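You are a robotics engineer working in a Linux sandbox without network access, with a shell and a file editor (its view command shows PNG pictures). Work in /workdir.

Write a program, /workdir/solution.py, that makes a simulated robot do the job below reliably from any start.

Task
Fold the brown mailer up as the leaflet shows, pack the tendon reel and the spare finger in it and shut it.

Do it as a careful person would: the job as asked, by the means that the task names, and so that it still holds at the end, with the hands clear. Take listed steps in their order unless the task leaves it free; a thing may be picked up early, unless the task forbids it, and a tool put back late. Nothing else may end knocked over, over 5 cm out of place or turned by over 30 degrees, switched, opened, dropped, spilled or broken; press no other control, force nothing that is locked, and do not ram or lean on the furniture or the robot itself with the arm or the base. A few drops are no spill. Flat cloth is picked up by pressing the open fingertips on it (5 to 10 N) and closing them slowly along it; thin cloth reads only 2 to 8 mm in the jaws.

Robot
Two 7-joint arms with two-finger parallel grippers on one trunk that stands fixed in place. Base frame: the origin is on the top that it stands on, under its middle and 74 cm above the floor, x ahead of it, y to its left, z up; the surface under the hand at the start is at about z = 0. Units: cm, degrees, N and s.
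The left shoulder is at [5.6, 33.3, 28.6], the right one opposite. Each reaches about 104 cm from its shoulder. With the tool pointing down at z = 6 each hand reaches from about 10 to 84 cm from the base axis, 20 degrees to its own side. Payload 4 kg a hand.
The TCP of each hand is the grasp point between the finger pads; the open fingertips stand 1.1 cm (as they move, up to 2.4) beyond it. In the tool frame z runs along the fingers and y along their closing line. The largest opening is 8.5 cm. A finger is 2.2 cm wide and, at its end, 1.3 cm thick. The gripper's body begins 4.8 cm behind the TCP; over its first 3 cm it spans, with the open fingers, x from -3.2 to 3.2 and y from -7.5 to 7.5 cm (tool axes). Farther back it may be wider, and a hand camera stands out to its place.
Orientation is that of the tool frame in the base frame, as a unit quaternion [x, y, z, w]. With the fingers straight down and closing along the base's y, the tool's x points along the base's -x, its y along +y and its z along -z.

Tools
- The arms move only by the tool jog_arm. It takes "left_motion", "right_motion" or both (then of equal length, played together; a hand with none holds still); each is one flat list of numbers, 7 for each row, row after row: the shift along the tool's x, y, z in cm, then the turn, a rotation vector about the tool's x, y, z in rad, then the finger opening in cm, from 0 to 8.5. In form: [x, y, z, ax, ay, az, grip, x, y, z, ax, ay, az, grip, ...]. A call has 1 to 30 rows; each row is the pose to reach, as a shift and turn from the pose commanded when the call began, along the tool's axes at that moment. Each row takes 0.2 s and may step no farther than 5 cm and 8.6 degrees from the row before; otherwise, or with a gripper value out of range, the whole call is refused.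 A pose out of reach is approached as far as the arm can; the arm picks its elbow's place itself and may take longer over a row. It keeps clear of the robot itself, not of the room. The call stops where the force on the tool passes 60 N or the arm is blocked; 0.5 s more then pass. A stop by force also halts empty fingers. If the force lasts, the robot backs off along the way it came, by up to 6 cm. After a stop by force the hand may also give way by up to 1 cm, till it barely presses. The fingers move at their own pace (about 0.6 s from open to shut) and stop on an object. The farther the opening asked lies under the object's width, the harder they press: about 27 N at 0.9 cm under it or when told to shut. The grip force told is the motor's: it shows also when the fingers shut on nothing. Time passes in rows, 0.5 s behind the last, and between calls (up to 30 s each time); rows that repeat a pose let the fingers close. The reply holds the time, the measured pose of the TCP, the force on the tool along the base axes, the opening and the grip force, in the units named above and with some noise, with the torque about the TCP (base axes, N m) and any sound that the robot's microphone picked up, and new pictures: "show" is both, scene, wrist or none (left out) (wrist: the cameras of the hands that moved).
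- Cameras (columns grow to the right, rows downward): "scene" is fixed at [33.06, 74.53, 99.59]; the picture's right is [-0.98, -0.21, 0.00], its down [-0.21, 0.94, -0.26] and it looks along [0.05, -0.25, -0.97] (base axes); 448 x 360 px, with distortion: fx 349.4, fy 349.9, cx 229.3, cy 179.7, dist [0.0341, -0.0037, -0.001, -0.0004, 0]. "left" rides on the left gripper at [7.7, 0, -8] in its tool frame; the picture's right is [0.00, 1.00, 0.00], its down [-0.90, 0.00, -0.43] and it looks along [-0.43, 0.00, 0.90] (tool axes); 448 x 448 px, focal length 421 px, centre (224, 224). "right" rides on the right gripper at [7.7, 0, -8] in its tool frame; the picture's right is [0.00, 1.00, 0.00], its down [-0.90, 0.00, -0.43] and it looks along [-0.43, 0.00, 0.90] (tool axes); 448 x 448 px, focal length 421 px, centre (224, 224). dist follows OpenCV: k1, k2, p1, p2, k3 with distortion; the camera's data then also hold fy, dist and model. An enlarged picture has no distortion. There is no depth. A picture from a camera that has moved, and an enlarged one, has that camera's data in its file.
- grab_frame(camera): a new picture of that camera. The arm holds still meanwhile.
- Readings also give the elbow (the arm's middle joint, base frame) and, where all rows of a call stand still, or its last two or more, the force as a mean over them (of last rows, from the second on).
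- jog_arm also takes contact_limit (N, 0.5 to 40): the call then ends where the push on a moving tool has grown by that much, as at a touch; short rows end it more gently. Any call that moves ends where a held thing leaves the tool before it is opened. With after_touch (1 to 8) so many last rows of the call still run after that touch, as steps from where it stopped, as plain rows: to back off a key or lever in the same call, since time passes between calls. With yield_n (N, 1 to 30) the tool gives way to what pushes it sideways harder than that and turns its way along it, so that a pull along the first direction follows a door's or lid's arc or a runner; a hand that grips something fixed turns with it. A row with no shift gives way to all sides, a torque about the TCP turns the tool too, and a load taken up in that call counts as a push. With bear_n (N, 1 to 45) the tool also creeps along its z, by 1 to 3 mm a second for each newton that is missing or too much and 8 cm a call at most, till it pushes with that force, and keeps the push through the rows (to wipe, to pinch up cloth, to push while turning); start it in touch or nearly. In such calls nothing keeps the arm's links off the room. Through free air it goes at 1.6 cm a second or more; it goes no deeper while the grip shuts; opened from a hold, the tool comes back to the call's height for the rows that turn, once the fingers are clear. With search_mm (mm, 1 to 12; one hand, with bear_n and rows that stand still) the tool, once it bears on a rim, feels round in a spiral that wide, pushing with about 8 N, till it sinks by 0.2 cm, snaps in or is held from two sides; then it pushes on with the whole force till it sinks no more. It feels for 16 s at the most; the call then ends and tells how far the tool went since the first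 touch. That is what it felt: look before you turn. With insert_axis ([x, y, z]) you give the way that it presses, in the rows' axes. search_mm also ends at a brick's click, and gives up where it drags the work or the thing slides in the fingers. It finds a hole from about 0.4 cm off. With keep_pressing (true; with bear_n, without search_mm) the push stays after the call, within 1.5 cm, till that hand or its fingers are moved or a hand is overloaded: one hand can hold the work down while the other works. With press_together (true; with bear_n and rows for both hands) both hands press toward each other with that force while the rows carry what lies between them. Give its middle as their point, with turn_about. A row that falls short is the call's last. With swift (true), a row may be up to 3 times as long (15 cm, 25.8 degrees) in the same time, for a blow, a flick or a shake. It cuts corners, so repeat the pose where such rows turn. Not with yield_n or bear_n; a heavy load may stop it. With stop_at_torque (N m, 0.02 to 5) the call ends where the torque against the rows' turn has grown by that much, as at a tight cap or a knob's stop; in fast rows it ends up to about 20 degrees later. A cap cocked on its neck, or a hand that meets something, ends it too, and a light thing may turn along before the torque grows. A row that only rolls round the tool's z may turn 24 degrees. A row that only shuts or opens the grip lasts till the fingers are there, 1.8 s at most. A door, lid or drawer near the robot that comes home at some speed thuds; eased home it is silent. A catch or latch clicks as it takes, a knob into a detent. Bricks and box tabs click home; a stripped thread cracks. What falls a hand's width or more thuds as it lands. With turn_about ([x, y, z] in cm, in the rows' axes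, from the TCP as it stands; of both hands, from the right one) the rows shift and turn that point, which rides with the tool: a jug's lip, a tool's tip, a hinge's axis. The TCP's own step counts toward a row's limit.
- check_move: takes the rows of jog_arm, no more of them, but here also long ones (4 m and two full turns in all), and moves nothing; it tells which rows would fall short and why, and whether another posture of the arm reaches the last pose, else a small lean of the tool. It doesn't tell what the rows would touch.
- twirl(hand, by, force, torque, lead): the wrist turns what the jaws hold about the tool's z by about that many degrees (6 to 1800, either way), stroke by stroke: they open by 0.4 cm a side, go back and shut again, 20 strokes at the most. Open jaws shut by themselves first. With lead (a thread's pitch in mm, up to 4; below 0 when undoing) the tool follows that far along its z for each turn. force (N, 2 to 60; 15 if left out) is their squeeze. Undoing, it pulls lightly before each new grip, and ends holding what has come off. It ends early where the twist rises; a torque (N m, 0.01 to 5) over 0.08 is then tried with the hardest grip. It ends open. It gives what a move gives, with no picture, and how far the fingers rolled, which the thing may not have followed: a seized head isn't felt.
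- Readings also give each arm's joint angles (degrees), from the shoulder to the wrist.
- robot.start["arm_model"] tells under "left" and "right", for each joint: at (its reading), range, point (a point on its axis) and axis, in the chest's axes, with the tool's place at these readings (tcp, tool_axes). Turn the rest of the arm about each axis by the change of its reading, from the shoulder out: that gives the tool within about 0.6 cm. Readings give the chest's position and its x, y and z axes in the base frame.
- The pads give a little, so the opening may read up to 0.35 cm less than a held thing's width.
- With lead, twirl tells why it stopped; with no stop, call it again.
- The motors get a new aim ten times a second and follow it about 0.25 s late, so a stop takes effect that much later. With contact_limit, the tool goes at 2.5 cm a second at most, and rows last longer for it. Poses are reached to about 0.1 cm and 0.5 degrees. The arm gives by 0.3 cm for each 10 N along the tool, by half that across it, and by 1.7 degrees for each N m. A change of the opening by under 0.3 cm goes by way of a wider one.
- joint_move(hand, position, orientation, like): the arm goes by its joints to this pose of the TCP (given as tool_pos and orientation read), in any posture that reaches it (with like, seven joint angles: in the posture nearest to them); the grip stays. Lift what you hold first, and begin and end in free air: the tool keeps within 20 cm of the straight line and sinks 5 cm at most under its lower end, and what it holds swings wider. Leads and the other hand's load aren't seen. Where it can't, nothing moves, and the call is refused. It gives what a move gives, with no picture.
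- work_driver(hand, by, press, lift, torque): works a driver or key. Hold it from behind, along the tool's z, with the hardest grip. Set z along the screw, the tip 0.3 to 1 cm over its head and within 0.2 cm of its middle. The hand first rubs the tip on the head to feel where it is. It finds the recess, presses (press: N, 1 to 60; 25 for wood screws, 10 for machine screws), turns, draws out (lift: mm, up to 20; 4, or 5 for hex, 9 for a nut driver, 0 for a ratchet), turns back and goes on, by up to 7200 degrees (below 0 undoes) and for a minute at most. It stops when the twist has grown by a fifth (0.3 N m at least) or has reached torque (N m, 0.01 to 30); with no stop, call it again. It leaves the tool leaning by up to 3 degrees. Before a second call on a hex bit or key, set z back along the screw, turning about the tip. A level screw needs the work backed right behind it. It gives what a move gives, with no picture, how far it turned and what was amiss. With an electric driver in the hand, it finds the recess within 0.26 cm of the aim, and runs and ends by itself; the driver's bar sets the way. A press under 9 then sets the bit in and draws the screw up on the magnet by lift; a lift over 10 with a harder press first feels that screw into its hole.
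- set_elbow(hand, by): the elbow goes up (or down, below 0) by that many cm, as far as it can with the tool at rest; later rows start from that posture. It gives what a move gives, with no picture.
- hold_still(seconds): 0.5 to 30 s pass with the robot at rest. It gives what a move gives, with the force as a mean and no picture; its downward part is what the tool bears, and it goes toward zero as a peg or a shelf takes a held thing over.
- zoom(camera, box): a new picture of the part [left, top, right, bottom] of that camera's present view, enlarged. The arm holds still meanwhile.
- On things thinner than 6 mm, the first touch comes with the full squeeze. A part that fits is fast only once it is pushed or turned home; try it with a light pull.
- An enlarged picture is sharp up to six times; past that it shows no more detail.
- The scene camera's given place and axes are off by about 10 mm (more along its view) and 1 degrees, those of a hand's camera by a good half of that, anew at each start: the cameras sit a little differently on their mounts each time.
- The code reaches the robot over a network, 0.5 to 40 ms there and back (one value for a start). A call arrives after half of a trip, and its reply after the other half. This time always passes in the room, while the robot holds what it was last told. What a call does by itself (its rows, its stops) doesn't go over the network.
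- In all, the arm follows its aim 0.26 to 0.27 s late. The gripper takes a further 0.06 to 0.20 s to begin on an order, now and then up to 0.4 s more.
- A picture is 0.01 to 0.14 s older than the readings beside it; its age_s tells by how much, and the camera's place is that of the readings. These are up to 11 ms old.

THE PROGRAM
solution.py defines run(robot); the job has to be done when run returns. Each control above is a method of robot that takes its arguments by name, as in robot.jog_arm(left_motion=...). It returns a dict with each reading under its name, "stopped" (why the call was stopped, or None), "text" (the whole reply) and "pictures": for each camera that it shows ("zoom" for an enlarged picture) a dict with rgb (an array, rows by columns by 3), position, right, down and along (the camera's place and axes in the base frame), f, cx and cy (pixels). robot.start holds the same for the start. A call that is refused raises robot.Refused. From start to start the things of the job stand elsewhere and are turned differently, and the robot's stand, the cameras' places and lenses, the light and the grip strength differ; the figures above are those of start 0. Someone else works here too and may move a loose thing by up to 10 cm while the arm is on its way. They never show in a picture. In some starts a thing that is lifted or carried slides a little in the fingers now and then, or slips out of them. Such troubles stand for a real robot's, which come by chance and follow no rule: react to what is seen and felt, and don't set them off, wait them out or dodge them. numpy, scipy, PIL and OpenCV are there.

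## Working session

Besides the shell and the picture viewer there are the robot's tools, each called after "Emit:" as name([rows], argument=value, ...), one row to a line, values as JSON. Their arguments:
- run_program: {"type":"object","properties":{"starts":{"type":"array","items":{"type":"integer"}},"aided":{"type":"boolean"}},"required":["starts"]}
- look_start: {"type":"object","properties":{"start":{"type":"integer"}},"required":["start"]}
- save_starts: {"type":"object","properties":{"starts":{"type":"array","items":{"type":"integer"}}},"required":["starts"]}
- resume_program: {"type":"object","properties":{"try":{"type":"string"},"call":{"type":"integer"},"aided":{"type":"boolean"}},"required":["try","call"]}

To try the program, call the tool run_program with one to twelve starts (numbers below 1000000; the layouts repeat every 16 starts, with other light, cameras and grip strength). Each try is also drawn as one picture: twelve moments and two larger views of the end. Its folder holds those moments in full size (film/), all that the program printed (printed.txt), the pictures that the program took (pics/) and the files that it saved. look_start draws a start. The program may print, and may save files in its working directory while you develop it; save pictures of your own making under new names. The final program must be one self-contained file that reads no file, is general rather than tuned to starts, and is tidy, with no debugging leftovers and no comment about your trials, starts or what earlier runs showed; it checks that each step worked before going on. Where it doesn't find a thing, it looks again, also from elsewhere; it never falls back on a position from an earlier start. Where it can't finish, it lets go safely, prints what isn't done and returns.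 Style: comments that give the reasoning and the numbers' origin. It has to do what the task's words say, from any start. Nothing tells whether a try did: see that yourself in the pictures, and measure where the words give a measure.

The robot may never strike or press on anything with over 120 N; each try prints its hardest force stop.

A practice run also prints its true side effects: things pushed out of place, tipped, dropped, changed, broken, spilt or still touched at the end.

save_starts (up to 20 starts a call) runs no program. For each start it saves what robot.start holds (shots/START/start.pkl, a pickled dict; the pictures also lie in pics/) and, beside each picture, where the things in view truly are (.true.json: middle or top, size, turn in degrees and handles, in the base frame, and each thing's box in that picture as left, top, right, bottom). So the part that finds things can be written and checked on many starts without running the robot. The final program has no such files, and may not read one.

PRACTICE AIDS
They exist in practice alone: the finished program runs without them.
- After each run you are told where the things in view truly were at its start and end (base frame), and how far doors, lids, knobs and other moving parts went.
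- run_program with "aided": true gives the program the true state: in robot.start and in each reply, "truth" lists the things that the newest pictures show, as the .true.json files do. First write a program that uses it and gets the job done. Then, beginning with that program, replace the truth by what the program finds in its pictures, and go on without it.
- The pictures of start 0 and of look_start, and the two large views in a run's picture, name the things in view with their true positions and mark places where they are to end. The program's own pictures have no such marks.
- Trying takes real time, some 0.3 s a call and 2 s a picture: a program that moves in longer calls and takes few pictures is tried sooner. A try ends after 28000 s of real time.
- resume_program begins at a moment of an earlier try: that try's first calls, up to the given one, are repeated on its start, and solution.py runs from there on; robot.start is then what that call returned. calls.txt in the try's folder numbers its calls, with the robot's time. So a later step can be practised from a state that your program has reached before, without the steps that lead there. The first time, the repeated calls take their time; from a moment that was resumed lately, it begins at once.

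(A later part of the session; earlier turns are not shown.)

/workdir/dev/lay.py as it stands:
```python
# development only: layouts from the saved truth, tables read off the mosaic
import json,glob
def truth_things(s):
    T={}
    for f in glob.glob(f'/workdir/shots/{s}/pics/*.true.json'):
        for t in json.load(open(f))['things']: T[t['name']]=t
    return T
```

```bash
cd /workdir; cat src/d_arms.py src/g_job.py dev/aid.py; cat build rs
```

```text
# ---------------------------------------------------------------------------- driving the arms

class Arms:
    """The robot's controls in terms of poses in the base frame."""

    def __init__(self, robot):
        self.robot, self.reading, self.clicks = robot, robot.start, 0
        self.aim = {hand: self.pose(hand) for hand in HANDS}     # what each hand was last told

    def pose(self, hand):
        return Pose(np.array(self.reading[f'{hand}_tool_pos'], float),
                    Rotation.from_quat(self.reading[f'{hand}_orientation']).as_matrix(),
                    float(np.clip(self.reading[f'{hand}_grip_width'], 0, OPEN)))

    def force(self, hand):
        return np.array(self.reading.get(f'{hand}_mean force', self.reading[f'{hand}_wrist_force']), float)

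    def torque(self, hand):
        """About the TCP, in N cm."""
        return np.array(self.reading[f'{hand}_wrist_torque'], float) * 100

    def balls(self, hand):
        return arm_balls(hand, *self.pose(hand), np.array(self.reading[f'{hand}_elbow'], float))[0]

    def take(self, reading):
        self.clicks += 'click' in reading['text']
        if 'left_tool_pos' in reading:
            self.reading = reading
        return reading

    def settle(self, hand, turn=False):
        """Count from where the hand is.  After a stop the robot does so too, also for its turn."""
        pose, aim = self.pose(hand), self.aim[hand]
        self.aim[hand] = Pose(pose.p, pose.R if turn else aim.R, aim.grip)

    def move(self, hand, poses, stride=4.6, swing=8.2, **options):
        """Run through these poses, a row each or more if far apart.  Returns why it stopped."""
        rows, last = [], self.aim[hand]
        for pose in poses:
            turn = rotvec(last.R.T @ pose.R)
            count = int(max(norm(pose.p - last.p) / stride, np.degrees(norm(turn)) / swing)) + 1
            rows += [Pose(last.p + (pose.p - last.p) * share, last.R @ Rotation.from_rotvec(turn * share).as_matrix(), pose.grip)
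                     for share in np.arange(1, count + 1) / count]
            last = pose
        while rows:
            origin = self.aim[hand]
            batch = list(itertools.takewhile(lambda row: norm(rotvec(origin.R.T @ row.R)) < 2.6, rows[:30]))
            motion = [float(value) for row in batch
                      for value in (*(row.p - origin.p) @ origin.R, *rotvec(origin.R.T @ row.R), row.grip)]
            reading = self.take(self.robot.jog_arm(**{f'{hand}_motion': motion}, **options))
            self.aim[hand], rows = batch[-1], rows[len(batch):]
            if reading['stopped'] or 'bear_n' in options:
                self.settle(hand, bool(reading['stopped']))
            if reading['stopped'] and 'held thing left' in reading['stopped']:
                # Also told when fingertips merely come off the card: go on from the nearest row.
                nearest = np.argmin([norm(row.p - self.aim[hand].p) for row in batch])
                rows = batch[nearest + 1:] + rows
            elif reading['stopped']:
                return reading['stopped']
        return None

    def shift(self, hand, by, **options):
        return self.move(hand, [self.aim[hand]._replace(p=self.aim[hand].p + by)], **options)

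    def grip(self, hand, opening):
        self.move(hand, [self.aim[hand]._replace(grip=opening)] * 5)

    def touch(self, hand, by, force, stride=0.2):
        """Go slowly until something is felt."""
        return self.shift(hand, by, stride=stride, contact_limit=force) is not None

    def bear(self, hand, poses, force, way=-Z, **options):
        """Run through poses while the robot keeps up a push."""
        return self.move(hand, poses, bear_n=force, insert_axis=(way @ self.aim[hand].R).tolist(), **options)


# ---------------------------------------------------------------------------- the job

class Job:
    def __init__(self, robot):
        self.arms = Arms(robot)
        self.room = self.site = None
        self.folds = {}
        self.held = None                  # (hand, hold) while the card is being held
        self.anchor = None                # the holder's pose and the site when it first touched

    # ------------------------------------------------------------------ getting about

    def card_dots(self):
        return raised_dots({}) if self.site is None else to_world(self.site, raised_dots(self.folds))

    def fly(self, hand, goal, load=()):
        """Take the hand through free air, if there is a way."""
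        arms = self.arms
        arms.settle(hand)
        route = air_route(self.room, hand, arms.aim[hand], goal, arms.balls(OTHER[hand]), self.card_dots(), load)
        if route is None:
            return False
        # The route's poses are 1.5 cm apart: take longer strides except next to its ends.
        rows = [pose for k, pose in enumerate(route, 1 - len(route))
                if k % (2 if min(-k, k + len(route)) < 7 else 3) == 0]
        stopped = arms.move(hand, rows)
        miss = arms.pose(hand)
        if stopped or norm(miss.p - goal.p) > 1 or norm(rotvec(miss.R.T @ goal.R)) > 0.06:
            raise Trouble(f'the {hand} hand did not get where it was sent ({stopped or "out of reach"})')
        arms.settle(hand)
        return True

    def make_way(self, hand, poses):
        """Put an idle hand where the other one can take these poses."""
        avoid = arm_balls(OTHER[hand], *poses)[0]
        if balls_gap(self.arms.balls(hand), ARM_RADII, avoid, ARM_RADII).min() < 4 or self.arms.pose(hand).p[2] < 25:
            avoid = np.concatenate([avoid, self.arms.balls(OTHER[hand])[None]])
            for pose in resting_poses(self.room, hand, self.arms.aim[hand], avoid)[:40:8]:
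                if self.fly(hand, pose):
                    return

    def travel(self, hand, goal, load=()):
        if self.fly(hand, goal, load):
            return
        if not self.held:
            self.make_way(OTHER[hand], stacked([goal]))
            if self.fly(hand, goal, load):
                return
        raise Trouble(f'no free way for the {hand} hand')

    # ------------------------------------------------------------------ holding the card

    def take_hold(self, hand, hold, force):
        arms = self.arms
        pose = placed(self.site, hold.pose)
        self.travel(hand, placed(self.site, hold.hover))
        if hold.kind == 'pinch':
            arms.move(hand, [pose._replace(p=pose.p - rot(Z, self.site[2]) @ Y * 0.6), pose], stride=1.5)
            arms.grip(hand, 0)
            self.anchor = pose, self.site
        else:
            arms.move(hand, [pose._replace(p=pose.p + Z * 0.7)], stride=1.5)
            if not arms.touch(hand, -1.3 * Z, 2.5):
                raise Trouble('nothing to hold down where the card should be')
            self.anchor = arms.pose(hand), self.site
            arms.bear(hand, [arms.aim[hand]] * 8, force, keep_pressing=True)
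            self.even_out(hand, force)
        self.held = hand, hold
        self.follow_holder()

    def even_out(self, hand, force):
        """The arm twists under load: share the push between both tips and take out any drag."""
        arms = self.arms
        for _ in range(3):
            pose, push, aim = arms.pose(hand), arms.force(hand), arms.aim[hand]
            tip = pose.p + pose.R[:, 2] * tip_z(pose.grip)
            axis = unit(np.cross(pose.R[:, 1], Z))
            torque = (arms.torque(hand) - np.cross(tip - pose.p, push)) @ axis
            if abs(torque) < 0.8 * force and norm(push[:2]) < 0.15 * force:
                break
            turn = rot(axis, torque * 0.02)                       # the wrist gives 0.017 degrees per N cm
            evened = Pose(tip + turn @ (aim.p - tip) + push * [1, 1, 0] / 35, turn @ aim.R, aim.grip)
            arms.bear(hand, [evened] * 4, force, keep_pressing=True)

    def follow_holder(self):
        """The card goes with the fingers that hold it, which give a little under load."""
        (then, site), now = self.anchor, self.arms.pose(self.held[0])
        turn = wrap(heading(now.R @ then.R.T @ X))
        tips = [pose.p + pose.R[:, 2] * tip_z(now.grip) for pose in (then, now)]
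        centre = tips[1] + rot(Z, turn) @ (site * [1, 1, 0] - tips[0])
        self.site = np.array([*centre[:2], site[2] + turn])

    def let_go(self):
        if not self.held:
            return
        arms, (hand, hold) = self.arms, self.held
        arms.settle(hand)
        if hold.kind == 'pinch':
            arms.grip(hand, hold.pose.grip)
        else:
            arms.bear(hand, [arms.aim[hand]] * 6, 2.5)            # ease off first, or the card is flicked along
            self.follow_holder()
            arms.shift(hand, Z * 1.5, stride=0.5)
        self.held = None
        arms.move(hand, [placed(self.site, hold.hover)], stride=2)

    def slide(self, route):
        """Draw the card along these sites, taking a new hold wherever the last one runs out."""
        arms, dots, k = self.arms, raised_dots(self.folds), 0
        unheld = raised_dots(self.folds, set(PANELS) - {'front wall'})
        pinched = 'front wall' in self.folds
        holds = [hold for hold in HOLDS if hold.kind in (('pinch',) if pinched else ('base', 'flap'))
                 and min(hand_gap(hold.pose, dots, slice(2, None)), hand_gap(hold.pose, unheld), hand_gap(hold.hover, dots)) > 0.5]
        poses = placed(route, stacked([hold.pose for hold in holds]))
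        support = 9 if pinched else self.room.on_table(poses.p + poses.R[..., 2] * 2) - 4.5
        margin = {hand: np.minimum(comfort(self.room, hand, poses), support) for hand in HANDS}
        while k < len(route) - 1:
            options = []
            for hand in HANDS:
                least = np.minimum.accumulate(margin[hand][k:])
                options += [(run - 1, min(least[run - 1, j], 3) - holds[j].pose.R[2, 2] * 4, hand, j)
                            for j, run in enumerate((least > 0.3).sum(0)) if run > 1]
            if not options:
                raise Trouble('no hand can slide the card any further')
            run, _, hand, j = max(options)
            self.let_go()
            self.make_way(OTHER[hand], Pose(poses.p[k:k + run + 1, j], poses.R[k:k + run + 1, j], OPEN))
            self.take_hold(hand, holds[j], 8)
            # Aim at the planned sites, whatever the hold has done to the card.
            aim = arms.aim[hand]
            grasp = Pose(to_local(self.site, aim.p), rot(Z, -self.site[2]) @ aim.R, aim.grip)
            rows = [placed(site, grasp) for site in route[k + 1:k + run + 1]]
            if pinched:
                arms.move(hand, [row._replace(p=row.p + Z * 0.1) for row in rows] + rows[-1:])
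            else:
                arms.bear(hand, [aim._replace(p=row.p) for row in rows], 8, stride=0.5)
            self.follow_holder()
            self.let_go()
            k += run

    # ------------------------------------------------------------------ bending

    def press_edge(self, hand, beside, out, push):
        """Slide a fingertip along the table until it presses on the card's edge.

        The card is 2.4 mm thick and the arm finds its aim to 1 mm, so the tip's height is set by
        force: it bears lightly on the table, where the arm gives 1 cm for 33 N.
        """
        arms = self.arms
        arms.move(hand, [beside._replace(p=beside.p + Z * 0.6)], stride=1.5)
        if not arms.touch(hand, -1.0 * Z, 2.5):
            raise Trouble('the table was not felt beside the card')
        table = arms.pose(hand).p[2]
        lightly = min(0.5 * push, 4)
        arms.shift(hand, Z * (arms.force(hand)[2] - lightly) / 33)
        arms.shift(hand, -out * 0.8, stride=0.4)
        for attempt in range(6):
            force, above = arms.force(hand), arms.pose(hand).p[2] - table
            self.eyes.probe(f'h{above:.2f}')  #dev
            if above > CARD / 2:
                return False
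            # More than this, and the push might all be the table's friction.
            if attempt and 0.8 < force[2] < push and force @ out > max(0.6 * force[2] + 0.3 * push, 0.7 * push):
                return True
            rise = (force[2] - lightly) / 33 - max(above, 0) * (force[2] < 0.8)
            arms.bear(hand, [arms.aim[hand]._replace(p=arms.aim[hand].p + Z * rise)] * 10, push, -out)
        return True

    def start_flap(self, hand, lift, beside):
        """Lift a flat flap by its edge until it stays a little above the table.

        Returns where the tool met the edge, or None if the edge slipped off.
        """
        arms, turn = self.arms, rot(Z, self.site[2])
        out = turn @ lift.out
        pressing = self.press_edge(hand, beside, out, lift.push)
        felt, edge, carried = arms.pose(hand), arms.aim[hand], False
        if pressing:
            give = lift.push / 22                                 # arm and card give 1 cm for 22 N
            arc = [edge._replace(p=edge.p + out * give + turn @ swung(
                       lift, {name: share * angle for name, angle in lift.top.items()}, give))
                   for share in np.r_[np.arange(0.04, 0.6, 0.05), 0.7, 0.85, 1, 1, 1]]
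            if lift.panel != 'tuck flap':
                arms.bear(hand, arc, lift.push, -out)
            else:                                                 # a constant push would buckle the lid
                arms.move(hand, arc)
            carried = norm(arms.force(hand)) > 2
            self.eyes.probe('top', True)  #dev
            arms.move(hand, [*arc[-4:-8:-1], arc[-7]._replace(p=arc[-7].p + out * (give + 2.2))])
        arms.move(hand, [beside._replace(p=felt.p + out * 1.8 + Z * 0.7)])
        arms.settle(hand)
        self.eyes.probe('rest', True)  #dev
        return felt.p if carried else None

    def stroke(self, step, plan):
        arms, hand = self.arms, plan.worker
        path = [placed(self.site, pose) for pose in plan.stroke]
        self.travel(hand, path[0])
        if step.kind in ('wall', 'side'):
            lift = LIFTS[step.subject]
            for _ in range(4):
                felt = self.start_flap(hand, lift, path[1])
                if felt is not None:
                    break
            else:
                raise Trouble('the edge kept slipping off the finger')
            # Take the edge anew, now well up on the finger, and go on from where it is felt.
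            out, offset = rot(Z, self.site[2]) @ lift.out, felt - path[2].p
            path[7] = path[7]._replace(p=path[7].p + out * 0.3)
            arms.move(hand, [pose._replace(p=pose.p + offset) for pose in path[4:8]], stride=2.5)
            arms.bear(hand, [arms.aim[hand]] * 9, 0.7 * lift.push, -out)
            self.eyes.probe('again')  #dev
            offset, path = offset + out * ((arms.aim[hand].p - path[7].p - offset) @ out + 0.3), path[8:]
        elif step.kind == 'tuck':
            arms.move(hand, [path[1]], stride=1.5)
            if not arms.touch(hand, -2.0 * Z, 2):
                raise Trouble('the edge of the tuck flap was not felt')
            offset, path = arms.aim[hand].p - path[2].p, path[3:]
        else:
            offset, path = 0, path[1:]
        self.eyes.note(step, plan, offset)
        stopped = self.eyes.run(hand, [pose._replace(p=pose.p + offset) for pose in path])
        if stopped:
            raise Trouble(stopped)

    def bend(self, step, coming):
        plan = next(plans(self.room, step, self.site, self.held), None)
        if plan is None or plan.margin < 0.3:
            self.let_go()
            slides = Slides(self.room, self.site, self.folds)
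            for cell in better_sites(self.room, slides, coming):
                if next(plans(self.room, step, slides.sites[cell]), None):
                    self.slide(slides.route(cell))
                    self.eyes.find_card()
                    break
            plan = next(plans(self.room, step, self.site), None)
            if plan is None:
                raise Trouble('no place where both hands can work on the card')
        holder = OTHER[plan.worker]
        if not self.held or self.held[0] != holder or self.held[1] is not plan.hold:
            self.let_go()
            self.make_way(plan.worker, placed(self.site, stacked([plan.hold.hover, plan.hold.pose])))
            self.take_hold(holder, plan.hold, 12 if plan.hold.kind == 'rim' else 36)
        self.stroke(step, plan)
        self.folds = step.after
        self.follow_holder()


# ======================= development stand-ins (truth) =======================
import pickle,os,time
from PIL import Image
np.set_printoptions(precision=2,suppress=True,linewidth=200)
TRUTH={}
def _take(self,r,old=Arms.take):
    for t in r.get('truth') or []:
        if t['name']!='lid': TRUTH[t['name'].replace('brown mailer ','')]=dict(t,at=r.get('t'))
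    if r.get('stopped') and 'as much as was asked' not in r['stopped']: print('   stop:',r['stopped'][:150])
    for ln in r['text'].split('\n'):
        if 'out of reach' in ln or 'sound' in ln.lower() or 'click' in ln: print('   ~',ln[:200])
    NCALL[0]+=1
    return old(self,r)
NCALL=[-1]
Arms.take=_take
SHORT=lambda n:''.join(w[0] for w in n.split()) if n not in('lid','left lid wing','right lid wing') else {'lid':'lid','left lid wing':'lwing','right lid wing':'rwing'}[n]
def angles(): return ' '.join(f"{SHORT(k)}={t['now']:.0f}" for k,t in sorted(TRUTH.items()) if 'now' in t and abs(t['now'])>.6)
def tsite(n): t=TRUTH[n]; return np.array([*t['centre'][:2],t['yaw']],float)
class Eyes:
    def __init__(s,job): s.job=job; job.arms.take(job.arms.robot.start); s.k=0; s.chunk=99
    def find_card(s):
        s.snap(); j=s.job; t=tsite('brown mailer')
        if j.site is not None: print('  site error',to_local(j.site,t*[1,1,0])[:2],wrap(t[2]-j.site[2]).round(1))
        j.site=t
    def snap(s,name=None,half=17):
        a=s.job.arms; j=s.job
        if not hasattr(s,'sc'): s.sc=a.take(a.robot.grab_frame(camera='scene'))['pictures']['scene']
        if j.site is None: return
        p=s.sc; d=to_world(j.site,[0,2,5])-p['position']; z=d@p['along']; u=p['f']*(d@p['right'])/z+p['cx']; v=p['f']*(d@p['down'])/z+p['cy']; w=p['f']*half/z
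        r=a.take(a.robot.zoom(camera='scene',box=[int(b) for b in(max(0,u-w),max(0,v-w*.8),min(448,u+w),min(360,v+w*.8))]))
        s.k+=1; Image.fromarray(r['pictures']['zoom']['rgb']).save(f'z{s.k:02d}{name or ""}.png')
    def note(s,step,plan,offset):
        j=s.job; R=plan.stroke[2].R; H=plan.hold.pose
        print(f'{step.subject}: {plan.worker} margin {plan.margin:.1f} axis',-R[:,2],'cam',R[:,0],'tip',plan.stroke[2].p+R[:,2]*2.4,'| hold',plan.hold.kind,H.p+H.R[:,2]*2,-H.R[:,2],'| offset',rot(Z,-j.site[2])@(offset+np.zeros(3)),'call',NCALL[0])
    def run(s,hand,path):
        a=s.job.arms; j=s.job
        for k in range(0,len(path),s.chunk):
            st=a.move(hand,path[k:k+s.chunk])
            if s.chunk<99:
                F=a.force(hand); e=a.pose(hand).p-a.aim[hand].p
                if getattr(s,'pics',0): s.snap()
                print(f'   {min(k+s.chunk,len(path))}/{len(path)} z{s.k} F',(F@rot(Z,j.site[2])).round(1),'err',e@rot(Z,j.site[2]),'g %.2f'%a.pose(hand).grip,angles())
            if st: return st
    def probe(s,label,look=False):
        j=s.job; a=j.arms; h=OTHER[j.held[0]]; F=a.force(h)@rot(Z,j.site[2])
        if look: a.take(a.robot.grab_frame(camera='scene'))
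        print(f' [{label} {F.round(1)}',angles() if look else '',end=']\n' if label=='rest' else ']',flush=True)
    def report(s,label):
        s.snap(label.replace(' ','_')); j=s.job; t=tsite('brown mailer')
        print(f'== {label} t={j.arms.reading["t"]:.0f} call {NCALL[0]} z{s.k}:',angles(),'| site',j.site,'err',to_local(j.site,t*[1,1,0])[:2],wrap(t[2]-j.site[2]).round(1),TRUTH['brown mailer'].get('tilt'),flush=True)
def aided_job(robot,layout=None):
    job=Job(robot); job.eyes.snap()
    if layout is None: layout=min(LAY,key=lambda k:norm(LAY[k]['brown mailer']-tsite('brown mailer')))
    job.room=Room(table_of(layout),LEAF.get(layout) or LAY[layout]['leaflet'])
    job.room.set_things([Thing(tsite(n) if n in TRUTH else LAY[layout][n],z) for n,z in(('tendon reel',(5,5,1.7)),('spare finger',(11.5,1.8,1.9))) if n in TRUTH or n in LAY[layout]])
    job.site=tsite('brown mailer'); return job
def save(job,k):
    h=job.held and (job.held[0],[i for i,x in enumerate(HOLDS) if x is job.held[1]][0])
    pickle.dump(dict(k=k,site=job.site,folds=job.folds,call=NCALL[0],held=h,anchor=job.anchor and (tuple(job.anchor[0]),job.anchor[1]),aim={h:tuple(p) for h,p in job.arms.aim.items()},truth=TRUTH,extra=getattr(job,'extra',None)),open(f'state{k}.pkl','wb'))
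def resumed(robot,layout):
    import base64
    d=pickle.loads(base64.b64decode(STATE)); TRUTH.update(d['truth']); job=Job(robot); NCALL[0]=d['call']
    job.room=Room(table_of(layout),LEAF.get(layout) or LAY[layout]['leaflet'])
    if d['k']<=10: job.room.set_things([Thing(LAY[layout][n],z) for n,z in(('tendon reel',(5,5,1.7)),('spare finger',(11.5,1.8,1.9)))])
    job.site,job.folds=d['site'],d['folds']; job.held=d['held'] and (d['held'][0],HOLDS[d['held'][1]]); job.anchor=d['anchor'] and (Pose(*d['anchor'][0]),d['anchor'][1])
    job.arms.aim={h:Pose(*p) for h,p in d['aim'].items()}; job.extra=d['extra']
    return job,d['k']
STATE=None
def ft(job,label=''):
    a=job.arms; M=rot(Z,job.site[2]); r=a.reading; out=f'{label:8s}'
    for h in HANDS:
        P=a.pose(h); out+=f" {h[0]}: tip{to_local(job.site,P.p+P.R[:,2]*tip_z(P.grip))} F{(a.force(h)@M).round(1)} T{(np.array(r[h+'_wrist_torque'])@M*100).round(0)}"
    print(out,flush=True)
#!/bin/sh
# ./build main.py : src parts + development stand-ins + a main
cat src/[a-d]_*.py src/g_*.py dev/tables.py dev/aid.py "$@" > solution.py; python -m py_compile solution.py
#!/bin/sh
# ./rs runs/033_start2 k main.py : build main with the state saved before step k; prints the call to resume from
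python - "$1" "$2" <<'EOP'
import sys,base64,pickle
b=open(f'{sys.argv[1]}/state{sys.argv[2]}.pkl','rb').read(); print('resume',sys.argv[1].split('/')[-1],'call',pickle.loads(b)['call'])
open('/workdir/dev/state.py','w').write(f'STATE={base64.b64encode(b)!r}\nLAYOUT={int(sys.argv[1].split("start")[1].split("_")[0])%16}\n')
EOP
shift; shift; ./build dev/state.py "$@"
```

Emit:
resume_program(try="035_start2", call=103, aided=true)

```text
start 2: the program ran to its end; ended at 364 s after 73 calls; force stops 0; side effects: wh mailer front is still touched; picture: runs/038_start2/film.png
truly, at the start (base frame, cm): brown mailer middle [27.5, 43.4, 0.1], turned -108.0 degrees; tendon reel middle [49.2, 59.3, 0.9], turned 172.0 degrees; brown mailer inside top [27.9, 43.3, 0.3], turned -108.0 degrees; spare finger middle [38.3, 64.7, 1.0], turned -44.0 degrees; brown mailer back wall middle [35.3, 40.9, 0.1], turned to -0.0 degrees (shut 90.0, open 0.0); leaflet middle [57.6, 15.3, 13.3], turned -138.0 degrees; brown mailer left back ear middle [38.4, 51.0, 0.1], turned to 0.0 degrees (shut 90.0, open 0.0); brown mailer lid middle [42.9, 38.4, 0.1], turned to -0.0 degrees (shut 90.0, open 0.0); brown mailer left lid wing middle [46.0, 47.8, 0.1], turned to 0.0 degrees (shut 90.0, open 0.0); brown mailer left outer wall middle [31.2, 54.6, 0.1], turned to -0.0 degrees (shut 90.0, open 0.0); brown mailer left wall top middle [32.2, 57.7, 0.1], turned to -0.0 degrees (shut 90.0, open 0.0); brown mailer tuck flap middle [50.2, 36.0, 0.1], turned to -0.0 degrees (shut 90.0, open 0.0); brown mailer right back ear middle [31.8, 30.8, 0.1], turned to 0.0 degrees (shut 90.0, open 0.0); brown mailer right lid wing middle [39.8, 28.9, 0.1], turned to 0.0 degrees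 (shut 90.0, open 0.0); brown mailer left inner wall middle [33.2, 60.8, 0.1], turned to -0.0 degrees (shut 90.0, open 0.0); brown mailer front wall middle [19.8, 45.9, 0.1], turned to 0.0 degrees (shut 90.0, open 0.0)
truly, at the end (base frame, cm): brown mailer middle [34.0, 33.5, 0.3], turned 32.0 degrees; tendon reel middle [49.2, 59.3, 0.9], turned 172.0 degrees; brown mailer inside top [33.8, 33.9, 0.4], turned 32.0 degrees; spare finger middle [38.3, 64.7, 1.0], turned -44.0 degrees; brown mailer right front ear middle [43.8, 35.9, 3.1], turned to 61.4 degrees (shut 90.0, open 0.0); brown mailer left inner wall middle [25.0, 28.0, 7.2], turned to 61.6 degrees (shut 90.0, open 0.0); brown mailer front wall middle [36.7, 29.2, 3.3], turned to 89.0 degrees (shut 90.0, open 0.0); brown mailer left wall top middle [23.1, 26.8, 5.1], turned to 31.9 degrees (shut 90.0, open 0.0); brown mailer left front ear middle [28.3, 26.5, 3.3], turned to 85.4 degrees (shut 90.0, open 0.0); brown mailer left outer wall middle [24.9, 27.9, 2.6], turned to 47.7 degrees (shut 90.0, open 0.0); brown mailer right outer wall middle [44.0, 39.7, 0.2], turned to 0.5 degrees (shut 90.0, open 0.0); brown mailer left back ear middle [23.1, 33.1, 3.7], turned to 58.7 degrees (shut 90.0, open 0.0); brown mailer right back ear middle [39.2, 43.1, 3.6], turned to 62.5 degrees (shut 90.0, open 0.0); brown mailer right wall top middle [46.8, 41.5, 0.2], turned to 0.7 degrees (shut 90.0, open 0.0); brown mailer left lid wing middle [19.9, 37.4, 9.7], turned to 0.1 degrees (shut 90.0, open 0.0); brown mailer lid middle [28.4, 42.7, 9.6], turned to 16.2 degrees (shut 90.0, open 0.0)
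truly, parts that move: brown mailer back wall turns from 90 (shut) to 0 (open) degrees: -0 at the start, -0 to 61.6 on the way, 52.4 at the end; brown mailer left back ear turns from 90 (shut) to 0 (open) degrees: 0 at the start, 0 to 95.9 on the way, 58.7 at the end; brown mailer lid turns from 90 (shut) to 0 (open) degrees: -0 at the start, -0 to 16.6 on the way, 16.2 at the end; brown mailer left lid wing turns from 90 (shut) to 0 (open) degrees: 0 at the start, 0 to 0.1 on the way, 0.1 at the end; brown mailer left outer wall turns from 90 (shut) to 0 (open) degrees: -0 at the start, -0 to 90.4 on the way, 47.7 at the end; brown mailer left wall top turns from 90 (shut) to 0 (open) degrees: -0 at the start, -0.8 to 71.1 on the way, 31.9 at the end; brown mailer tuck flap turns from 90 (shut) to 0 (open) degrees: -0 at the start, -0 to 1.3 on the way, 1.3 at the end; brown mailer right back ear turns from 90 (shut) to 0 (open) degrees: 0 at the start, 0 to 63 on the way, 62.5 at the end
 fw=90 lbe=57 lfe=55 liw=19 low=5 lwt=67 lid=16 rbe=63 rfe=62 riw=1 rwt=1 tf=1
   21/39 z3 F [-9.7  0.3 -2. ] err [-0.5   0.09 -0.34] g 0.25 bw=57 fw=87 lbe=57 lfe=56 liw=6 low=9 lwt=71 lid=16 rbe=63 rfe=61 riw=1 row=6 rwt=1 tf=1
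   28/39 z4 F [-2.3  0.5  2.2] err [ 0.09 -0.08  0.18] g 0.24 bw=57 fw=90 lbe=80 lfe=88 liw=-7 low=76 lwt=20 lid=16 rbe=63 rfe=61 riw=1 row=2 rwt=1 tf=1
   35/39 z5 F [0.4 0.  0.1] err [ 0.19 -0.06  0.01] g 3.42 bw=57 fw=89 lbe=67 lfe=87 low=58 lwt=38 lid=16 rbe=63 rfe=61 riw=1 row=2 rwt=1 tf=1
   39/39 z6 F [-0.5  0.8 -0.2] err [0.29 0.06 0.05] g 6.84 bw=57 fw=89 lbe=57 lfe=85 liw=1 low=39 lwt=36 lid=16 rbe=63 rfe=61 riw=1 row=2 rwt=1 tf=1
== left t=346 call 158 z7: bw=57 fw=89 lbe=57 lfe=85 liw=1 low=39 lwt=36 lid=16 rbe=63 rfe=61 riw=1 row=2 rwt=1 tf=1 | site [34.48 33.81 31.8 ] err [-0.66  0.05] 0.2 2
left: right margin 1.6 axis [-0.   -0.21  0.98] cam [ 0.   -0.98 -0.21] tip [-16.55   1.13   8.91] | hold pinch [ 5.6  -5.1   3.39] [ 0.26 -0.    0.97] | offset [0. 0. 0.] call 159
   4/31 z8 F [-0.9 -0.  -0.2] err [ 0.24 -0.01 -0.01] g 4.62 bw=51 fw=89 lbe=66 lfe=87 liw=4 low=58 lwt=53 lid=16 rbe=63 rfe=61 riw=1 row=2 rwt=1 tf=1
   8/31 z9 F [ 0.1 -0.2  0.9] err [0.08 0.07 0.03] g 4.62 bw=51 fw=89 lbe=82 lfe=89 liw=7 low=79 lwt=64 lid=16 rbe=63 rfe=61 riw=1 row=2 rwt=1 tf=1
   12/31 z10 F [-0.3 -1.3  5.1] err [0.06 0.1  0.22] g 4.62 bw=51 fw=89 lbe=96 lfe=90 liw=42 low=90 lwt=51 lid=16 rbe=63 rfe=61 riw=1 row=1 rwt=1 tf=1
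   16/31 z11 F [-3.2  1.4  5. ] err [-0.11  0.39  0.22] g 4.92 bw=51 fw=89 lbe=91 lfe=90 liw=96 low=90 lwt=26 lid=16 rbe=63 rfe=61 riw=1 row=1 rwt=1 tf=1
   20/31 z12 F [-4.8 -3.6 20.8] err [0.36 0.29 1.34] g 2.88 bw=51 fw=90 lbe=90 lfe=90 liw=108 low=90 lwt=23 lid=16 rbe=63 rfe=61 riw=1 row=1 rwt=1 tf=1
   24/31 z13 F [ 0.3 -1.9 18.6] err [0.51 0.26 1.36] g 2.78 bw=52 fw=90 lbe=89 lfe=89 liw=111 low=89 lwt=23 lid=16 rbe=63 rfe=61 riw=1 row=1 rwt=1 tf=1
   28/31 z14 F [ 2.  -1.9 15.6] err [0.61 0.31 1.16] g 3.13 bw=52 fw=90 lbe=88 lfe=89 liw=107 low=88 lwt=26 lid=16 rbe=63 rfe=61 riw=1 row=1 rwt=1 tf=1
   stop: stopped in row 4 (right hand): the held thing left the tool; the commanded pose is now the measured one
   31/31 z15 F [-0.1 -0.3  2.1] err [0. 0. 0.] g 2.97 bw=52 fw=89 lbe=59 lfe=85 liw=62 low=48 lwt=32 lid=16 rbe=62 rfe=61 riw=1 rwt=1 tf=1
== left t=364 call 176 z16: bw=52 fw=89 lbe=59 lfe=85 liw=62 low=48 lwt=32 lid=16 rbe=62 rfe=61 riw=1 rwt=1 tf=1 | site [34.46 33.77 31.8 ] err [-0.53  0.02] 0.2 1
```

```bash
cd /workdir; head -c 3000 runs/038_start2/printed.txt; ls runs/038_start2; ./sheet v/s38.png 4 0.9 runs/038_start2/z*.png
```

```text
   stop: stopped in row 5 (right hand): the held thing left the tool; the commanded pose is now the measured one
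 [h0.01 [-2.4  0.9  0.8] ] [h0.02 [-4.6  0.3  2.9] ] [top [ 0.4 -0.   0.2] bw=57 fw=90 lbe=57 lfe=55 lid=16 rbe=63 rfe=62 riw=1 rwt=1 tf=1] [rest [-0.1 -0.1 -0.4] bw=57 fw=90 lbe=57 lfe=55 lid=16 rbe=63 rfe=62 riw=1 rwt=1 tf=1]
 [h0.01 [-3.7 -0.3  1. ] ] [h0.01 [-4.8 -0.3  1.2] ] [top [-0.1  0.2  0.2] bw=57 fw=90 lbe=57 lfe=55 low=1 lwt=-1 lid=16 rbe=63 rfe=62 riw=1 rwt=1 tf=1] [rest [ 0.1 -0.4 -0.1] bw=57 fw=90 lbe=57 lfe=55 low=1 lwt=-1 lid=16 rbe=63 rfe=62 riw=1 rwt=1 tf=1]
 [h0.02 [-3.4 -0.9  4.9] ] [h0.01 [-4.6 -0.   4.1] ] [top [-2.8  0.3  0.9] bw=57 fw=90 lbe=57 lfe=55 liw=18 low=3 lwt=24 lid=16 rbe=63 rfe=62 riw=1 rwt=1 tf=1] [rest [0.8 0.1 0. ] bw=57 fw=90 lbe=57 lfe=55 liw=4 lwt=7 lid=16 rbe=63 rfe=62 riw=1 rwt=1 tf=1]
 [again [-2.   0.3  0.6] ]left: right margin 2.3 axis [-0.   -0.21  0.98] cam [ 0.   -0.98 -0.21] tip [-21.97  -1.12   0.23] | hold pinch [ 5.6  -5.1   3.39] [ 0.26 -0.    0.97] | offset [-0.59 -0.24 -0.04] call 144
   7/39 z1 F [-2.5  0.1  1.1] err [0.15 0.02 0.09] g 6.86 bw=57 fw=90 lbe=57 lfe=55 liw=18 low=2 lwt=28 lid=16 rbe=63 rfe=62 riw=1 rwt=1 tf=1
   14/39 z2 F [-2.  -0.2  0.8] err [ 0.09 -0.06  0.17] g 0.25 bw=57 fw=90 lbe=57 lfe=55 liw=19 low=5 lwt=67 lid=16 rbe=63 rfe=62 riw=1 rwt=1 tf=1
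   21/39 z3 F [-9.7  0.3 -2. ] err [-0.5   0.09 -0.34] g 0.25 bw=57 fw=87 lbe=57 lfe=56 liw=6 low=9 lwt=71 lid=16 rbe=63 rfe=61 riw=1 row=6 rwt=1 tf=1
   28/39 z4 F [-2.3  0.5  2.2] err [ 0.09 -0.08  0.18] g 0.24 bw=57 fw=90 lbe=80 lfe=88 liw=-7 low=76 lwt=20 lid=16 rbe=63 rfe=61 riw=1 row=2 rwt=1 tf=1
   35/39 z5 F [0.4 0.  0.1] err [ 0.19 -0.06  0.01] g 3.42 bw=57 fw=89 lbe=67 lfe=87 low=58 lwt=38 lid=16 rbe=63 rfe=61 riw=1 row=2 rwt=1 tf=1
   39/39 z6 F [-0.5  0.8 -0.2] err [0.29 0.06 0.05] g 6.84 bw=57 fw=89 lbe=57 lfe=85 liw=1 low=39 lwt=36 lid=16 rbe=63 rfe=61 riw=1 row=2 rwt=1 tf=1
== left t=346 call 158 z7: bw=57 fw=89 lbe=57 lfe=85 liw=1 low=39 lwt=36 lid=16 rbe=63 rfe=61 riw=1 row=2 rwt=1 tf=1 | site [34.48 33.81 31.8 ] err [-0.66  0.05] 0.2 2
left: right margin 1.6 axis [-0.   -0.21  0.98] cam [ 0.   -0.98 -0.21] tip [-16.55   1.13   8.91] | hold pinch [ 5.6  -5.1   3.39] [ 0.26 -0.    0.97] | offset [0. 0. 0.] call 159
   4/31 z8 F [-0.9 -0.  -0.2] err [ 0.24 -0.01 -0.01] g 4.62 bw=51 fw=89 lbe=66 lfe=87 liw=4 low=58 lwt=53 lid=16 rbe=63 rfe=61 riw=1 row=2 rwt=1 tf=1
   8/31 z9 F [ 0.1 -0.2  0.9] err [0.08 0.07 0.03] g 4.62 bw=51 fw=89 lbe=82 lfe=89 liw=7 low=79 lwt=64 lid=16 rbe=63 rfe=61 riw=1 row=2 rwt=1 tf=1
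   12/31 z10 F [-0.3 -1.3  5.1] err [0.06 0.1  0.22] g 4.62 bw=51 fw=89 lbe=96 lfe=90 liw=42 low=90 lwt=51 lid=16 rbe=63 rfe=61 riw=1 row=1 rwt=1 tf=1
   16/31 z11 F [-3.2  1.4  5. ] err [-0.11  0.39  0.22] g 4.92 bw=51 fw=89 lbe=91 lfe=90 liw=96 low=90 lwt=26 lid=16 rbe=63 rfe=61 riw=1 row=1 rwt=1 tf=1
   20/31 z12 F [-4.8 -3.6 20.8] err [0.36 0.29 1.34] g 2.88 bw=51 fw=90 lbe=90 lfe=90 liw=108 lcalls.txt
film
film.png
pics
printed.txt
solution.py
state7.pkl
state8.pkl
z01.png
z02.png
z03.png
z04.png
z05.png
z06.png
z07left.png
z08.png
z09.png
z10.png
z11.png
z12.png
z13.png
z14.png
z15.png
z16left.png
```

View /workdir/v/s38.png

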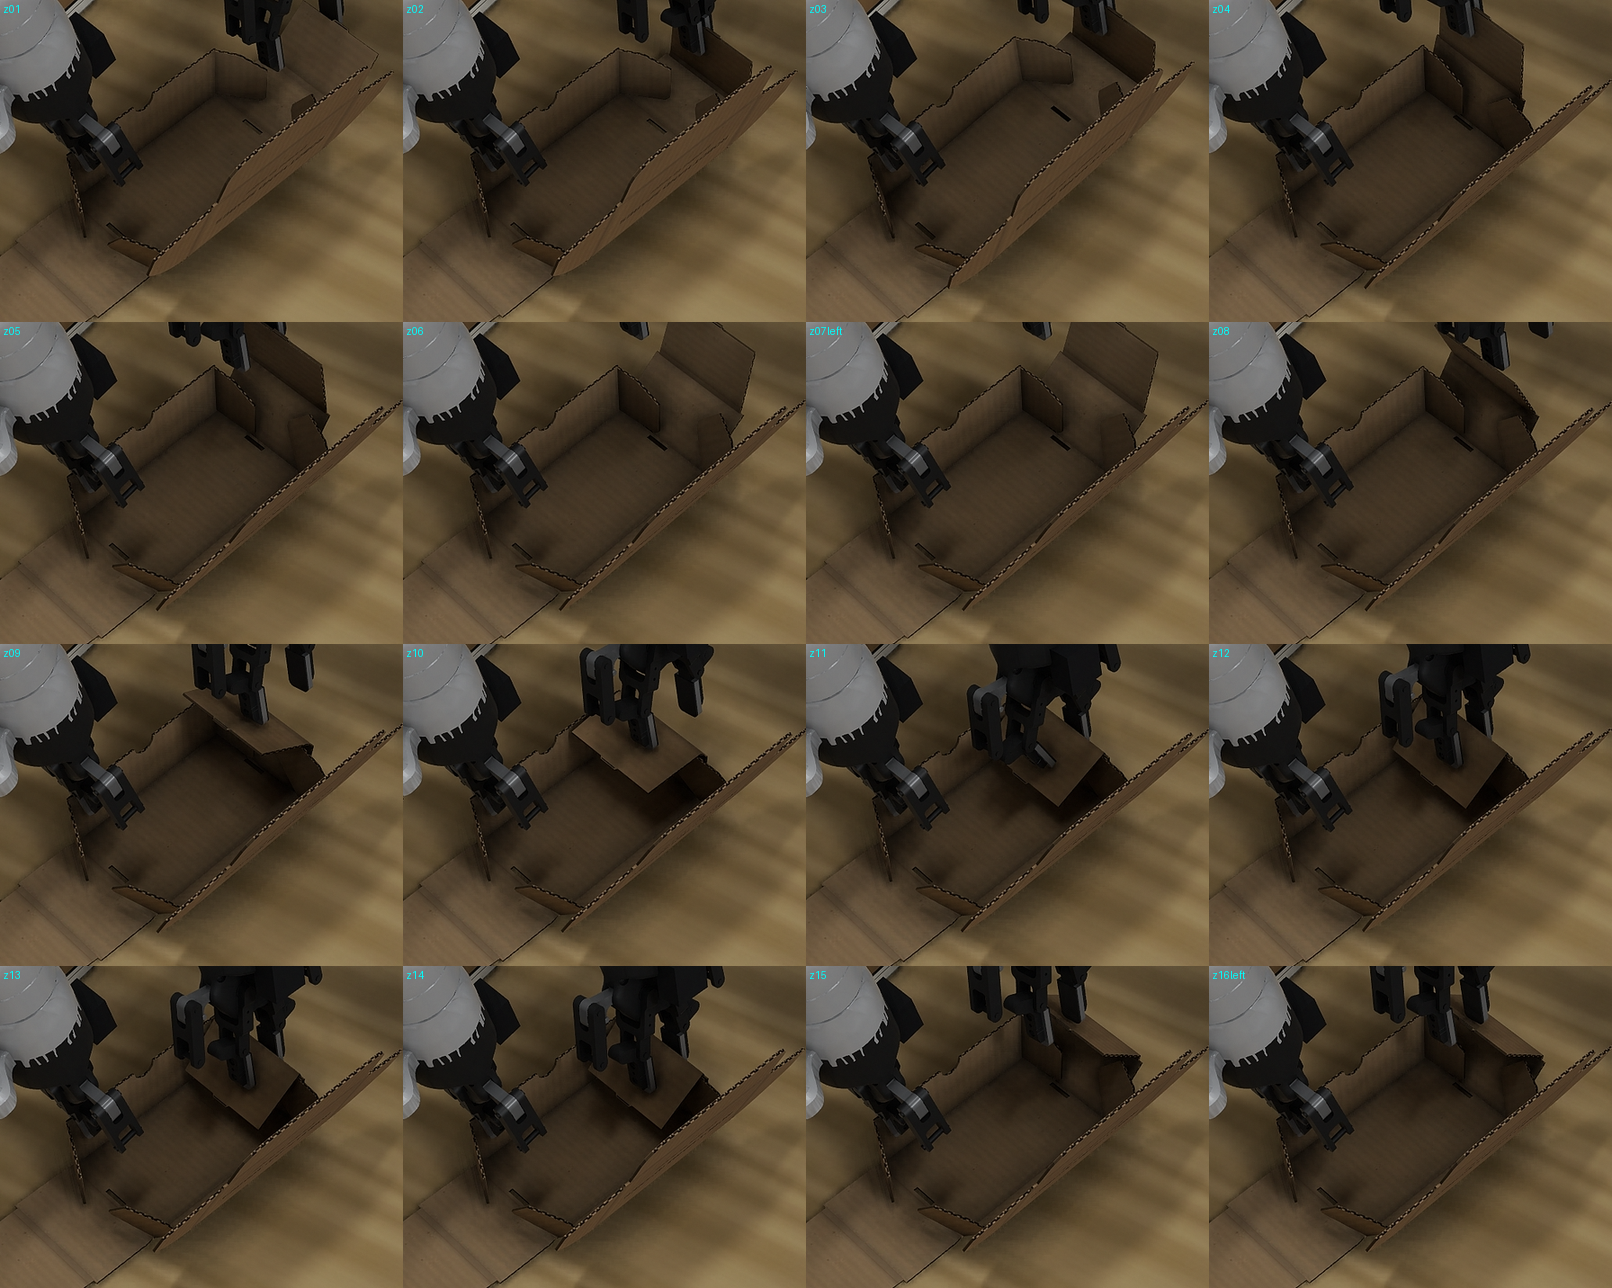

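```bash
cd /workdir; ls runs/03[3-8]*/state*.pkl; cat dev/off.py; cat dev/tables.py | cut -c1-400
```

```text
runs/034_start2/state1.pkl
runs/034_start2/state2.pkl
runs/035_start2/state2.pkl
runs/035_start2/state3.pkl
runs/035_start2/state4.pkl
runs/035_start2/state5.pkl
runs/035_start2/state6.pkl
runs/038_start2/state7.pkl
runs/038_start2/state8.pkl
import sys,time,glob,pickle,os
exec(''.join(open(f).read() for f in sorted(glob.glob('/workdir/src/[abc]_*.py'))+['/workdir/dev/lay.py','/workdir/dev/tables.py']))
np.set_printoptions(precision=1,suppress=True,linewidth=200)
def world(s):
    T=truth_things(s); site=lambda t:np.array([*t['centre'][:2],t['yaw']])
    room=Room(table_of(s),LEAF.get(s) or site(T['leaflet']))
    things=[Thing(site(T[n]),T[n]['size']) for n in('tendon reel','spare finger') if n in T]
    room.set_things(things); return room,site(T['brown mailer']),things
if __name__=='__main__':
    steps=[s.prepare() for s in leaflet_steps()]
    for s in map(int,sys.argv[1:]):
        t=time.time(); room,site,things=world(s); print('== layout',s,site)
        k=0; line=''
        while k<len(steps):
            if k==10: room.set_things([])
            p=next(plans(room,steps[k],site),None)
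            if p is None or p.margin<.3:
                sl=Slides(room,site,steps[k].before); c=better_sites(room,sl,steps[k:10] if k<10 else steps[k:])
                c=[i for i in c if next(plans(room,steps[k],sl.sites[i]),None)]
                if not c: line+=f'\n   STUCK at {steps[k].subject} reachable {np.isfinite(sl.cost).sum()} least {sl.least:.1f}'; break
                site=sl.sites[c[0]]; line+=f'\n   slide {sl.cost[c[0]]:.0f} to {site}: '; p=next(plans(room,steps[k],site))
            line+=f' {k}{p.worker[0]}{p.margin:.1f}'; k+=1
        print(line,f'  ({time.time()-t:.0f}s)',flush=True)
# (yaw, low, high) per layout, rough
U1={0:86,1:88,2:88,3:88,4:90,5:76,6:86,7:88,8:86,9:86,10:86,11:76,12:60,15:86}
def table_of(s):
    s%=16
    if s==13: return Table(-90,np.array([-48,-7.]),np.array([72,63.]))
    if s==14: return Table(90,np.array([-61,-31.]),np.array([59,39.]))
    return Table(-135,np.array([-U1[s],-29.]),np.array([120-U1[s],41.]))
LEAF={4:(58,17,-135),14:(-25,-22,90)}

LAY={0: {'brown mailer': (23.5, 43.9, -108), 'tendon reel': (57.8, 48.8, 62), 'spare finger': (43.0, 64.9, -116), 'leaflet': (61.1, 22.2, -132)}, 1: {'brown mailer': (24.4, 38.9, -125), 'tendon reel': (54.5, 49.3, 73), 'spare finger': (43.5, 65.4, -147), 'leaflet': (57.0, 15.4, -140)}, 2: {'brown mailer': (27.5, 43.4, -108), 'tendon reel': (49.2, 59.3, 172), 'spare finger': (38.3, 64.7, -44), 'lea
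```

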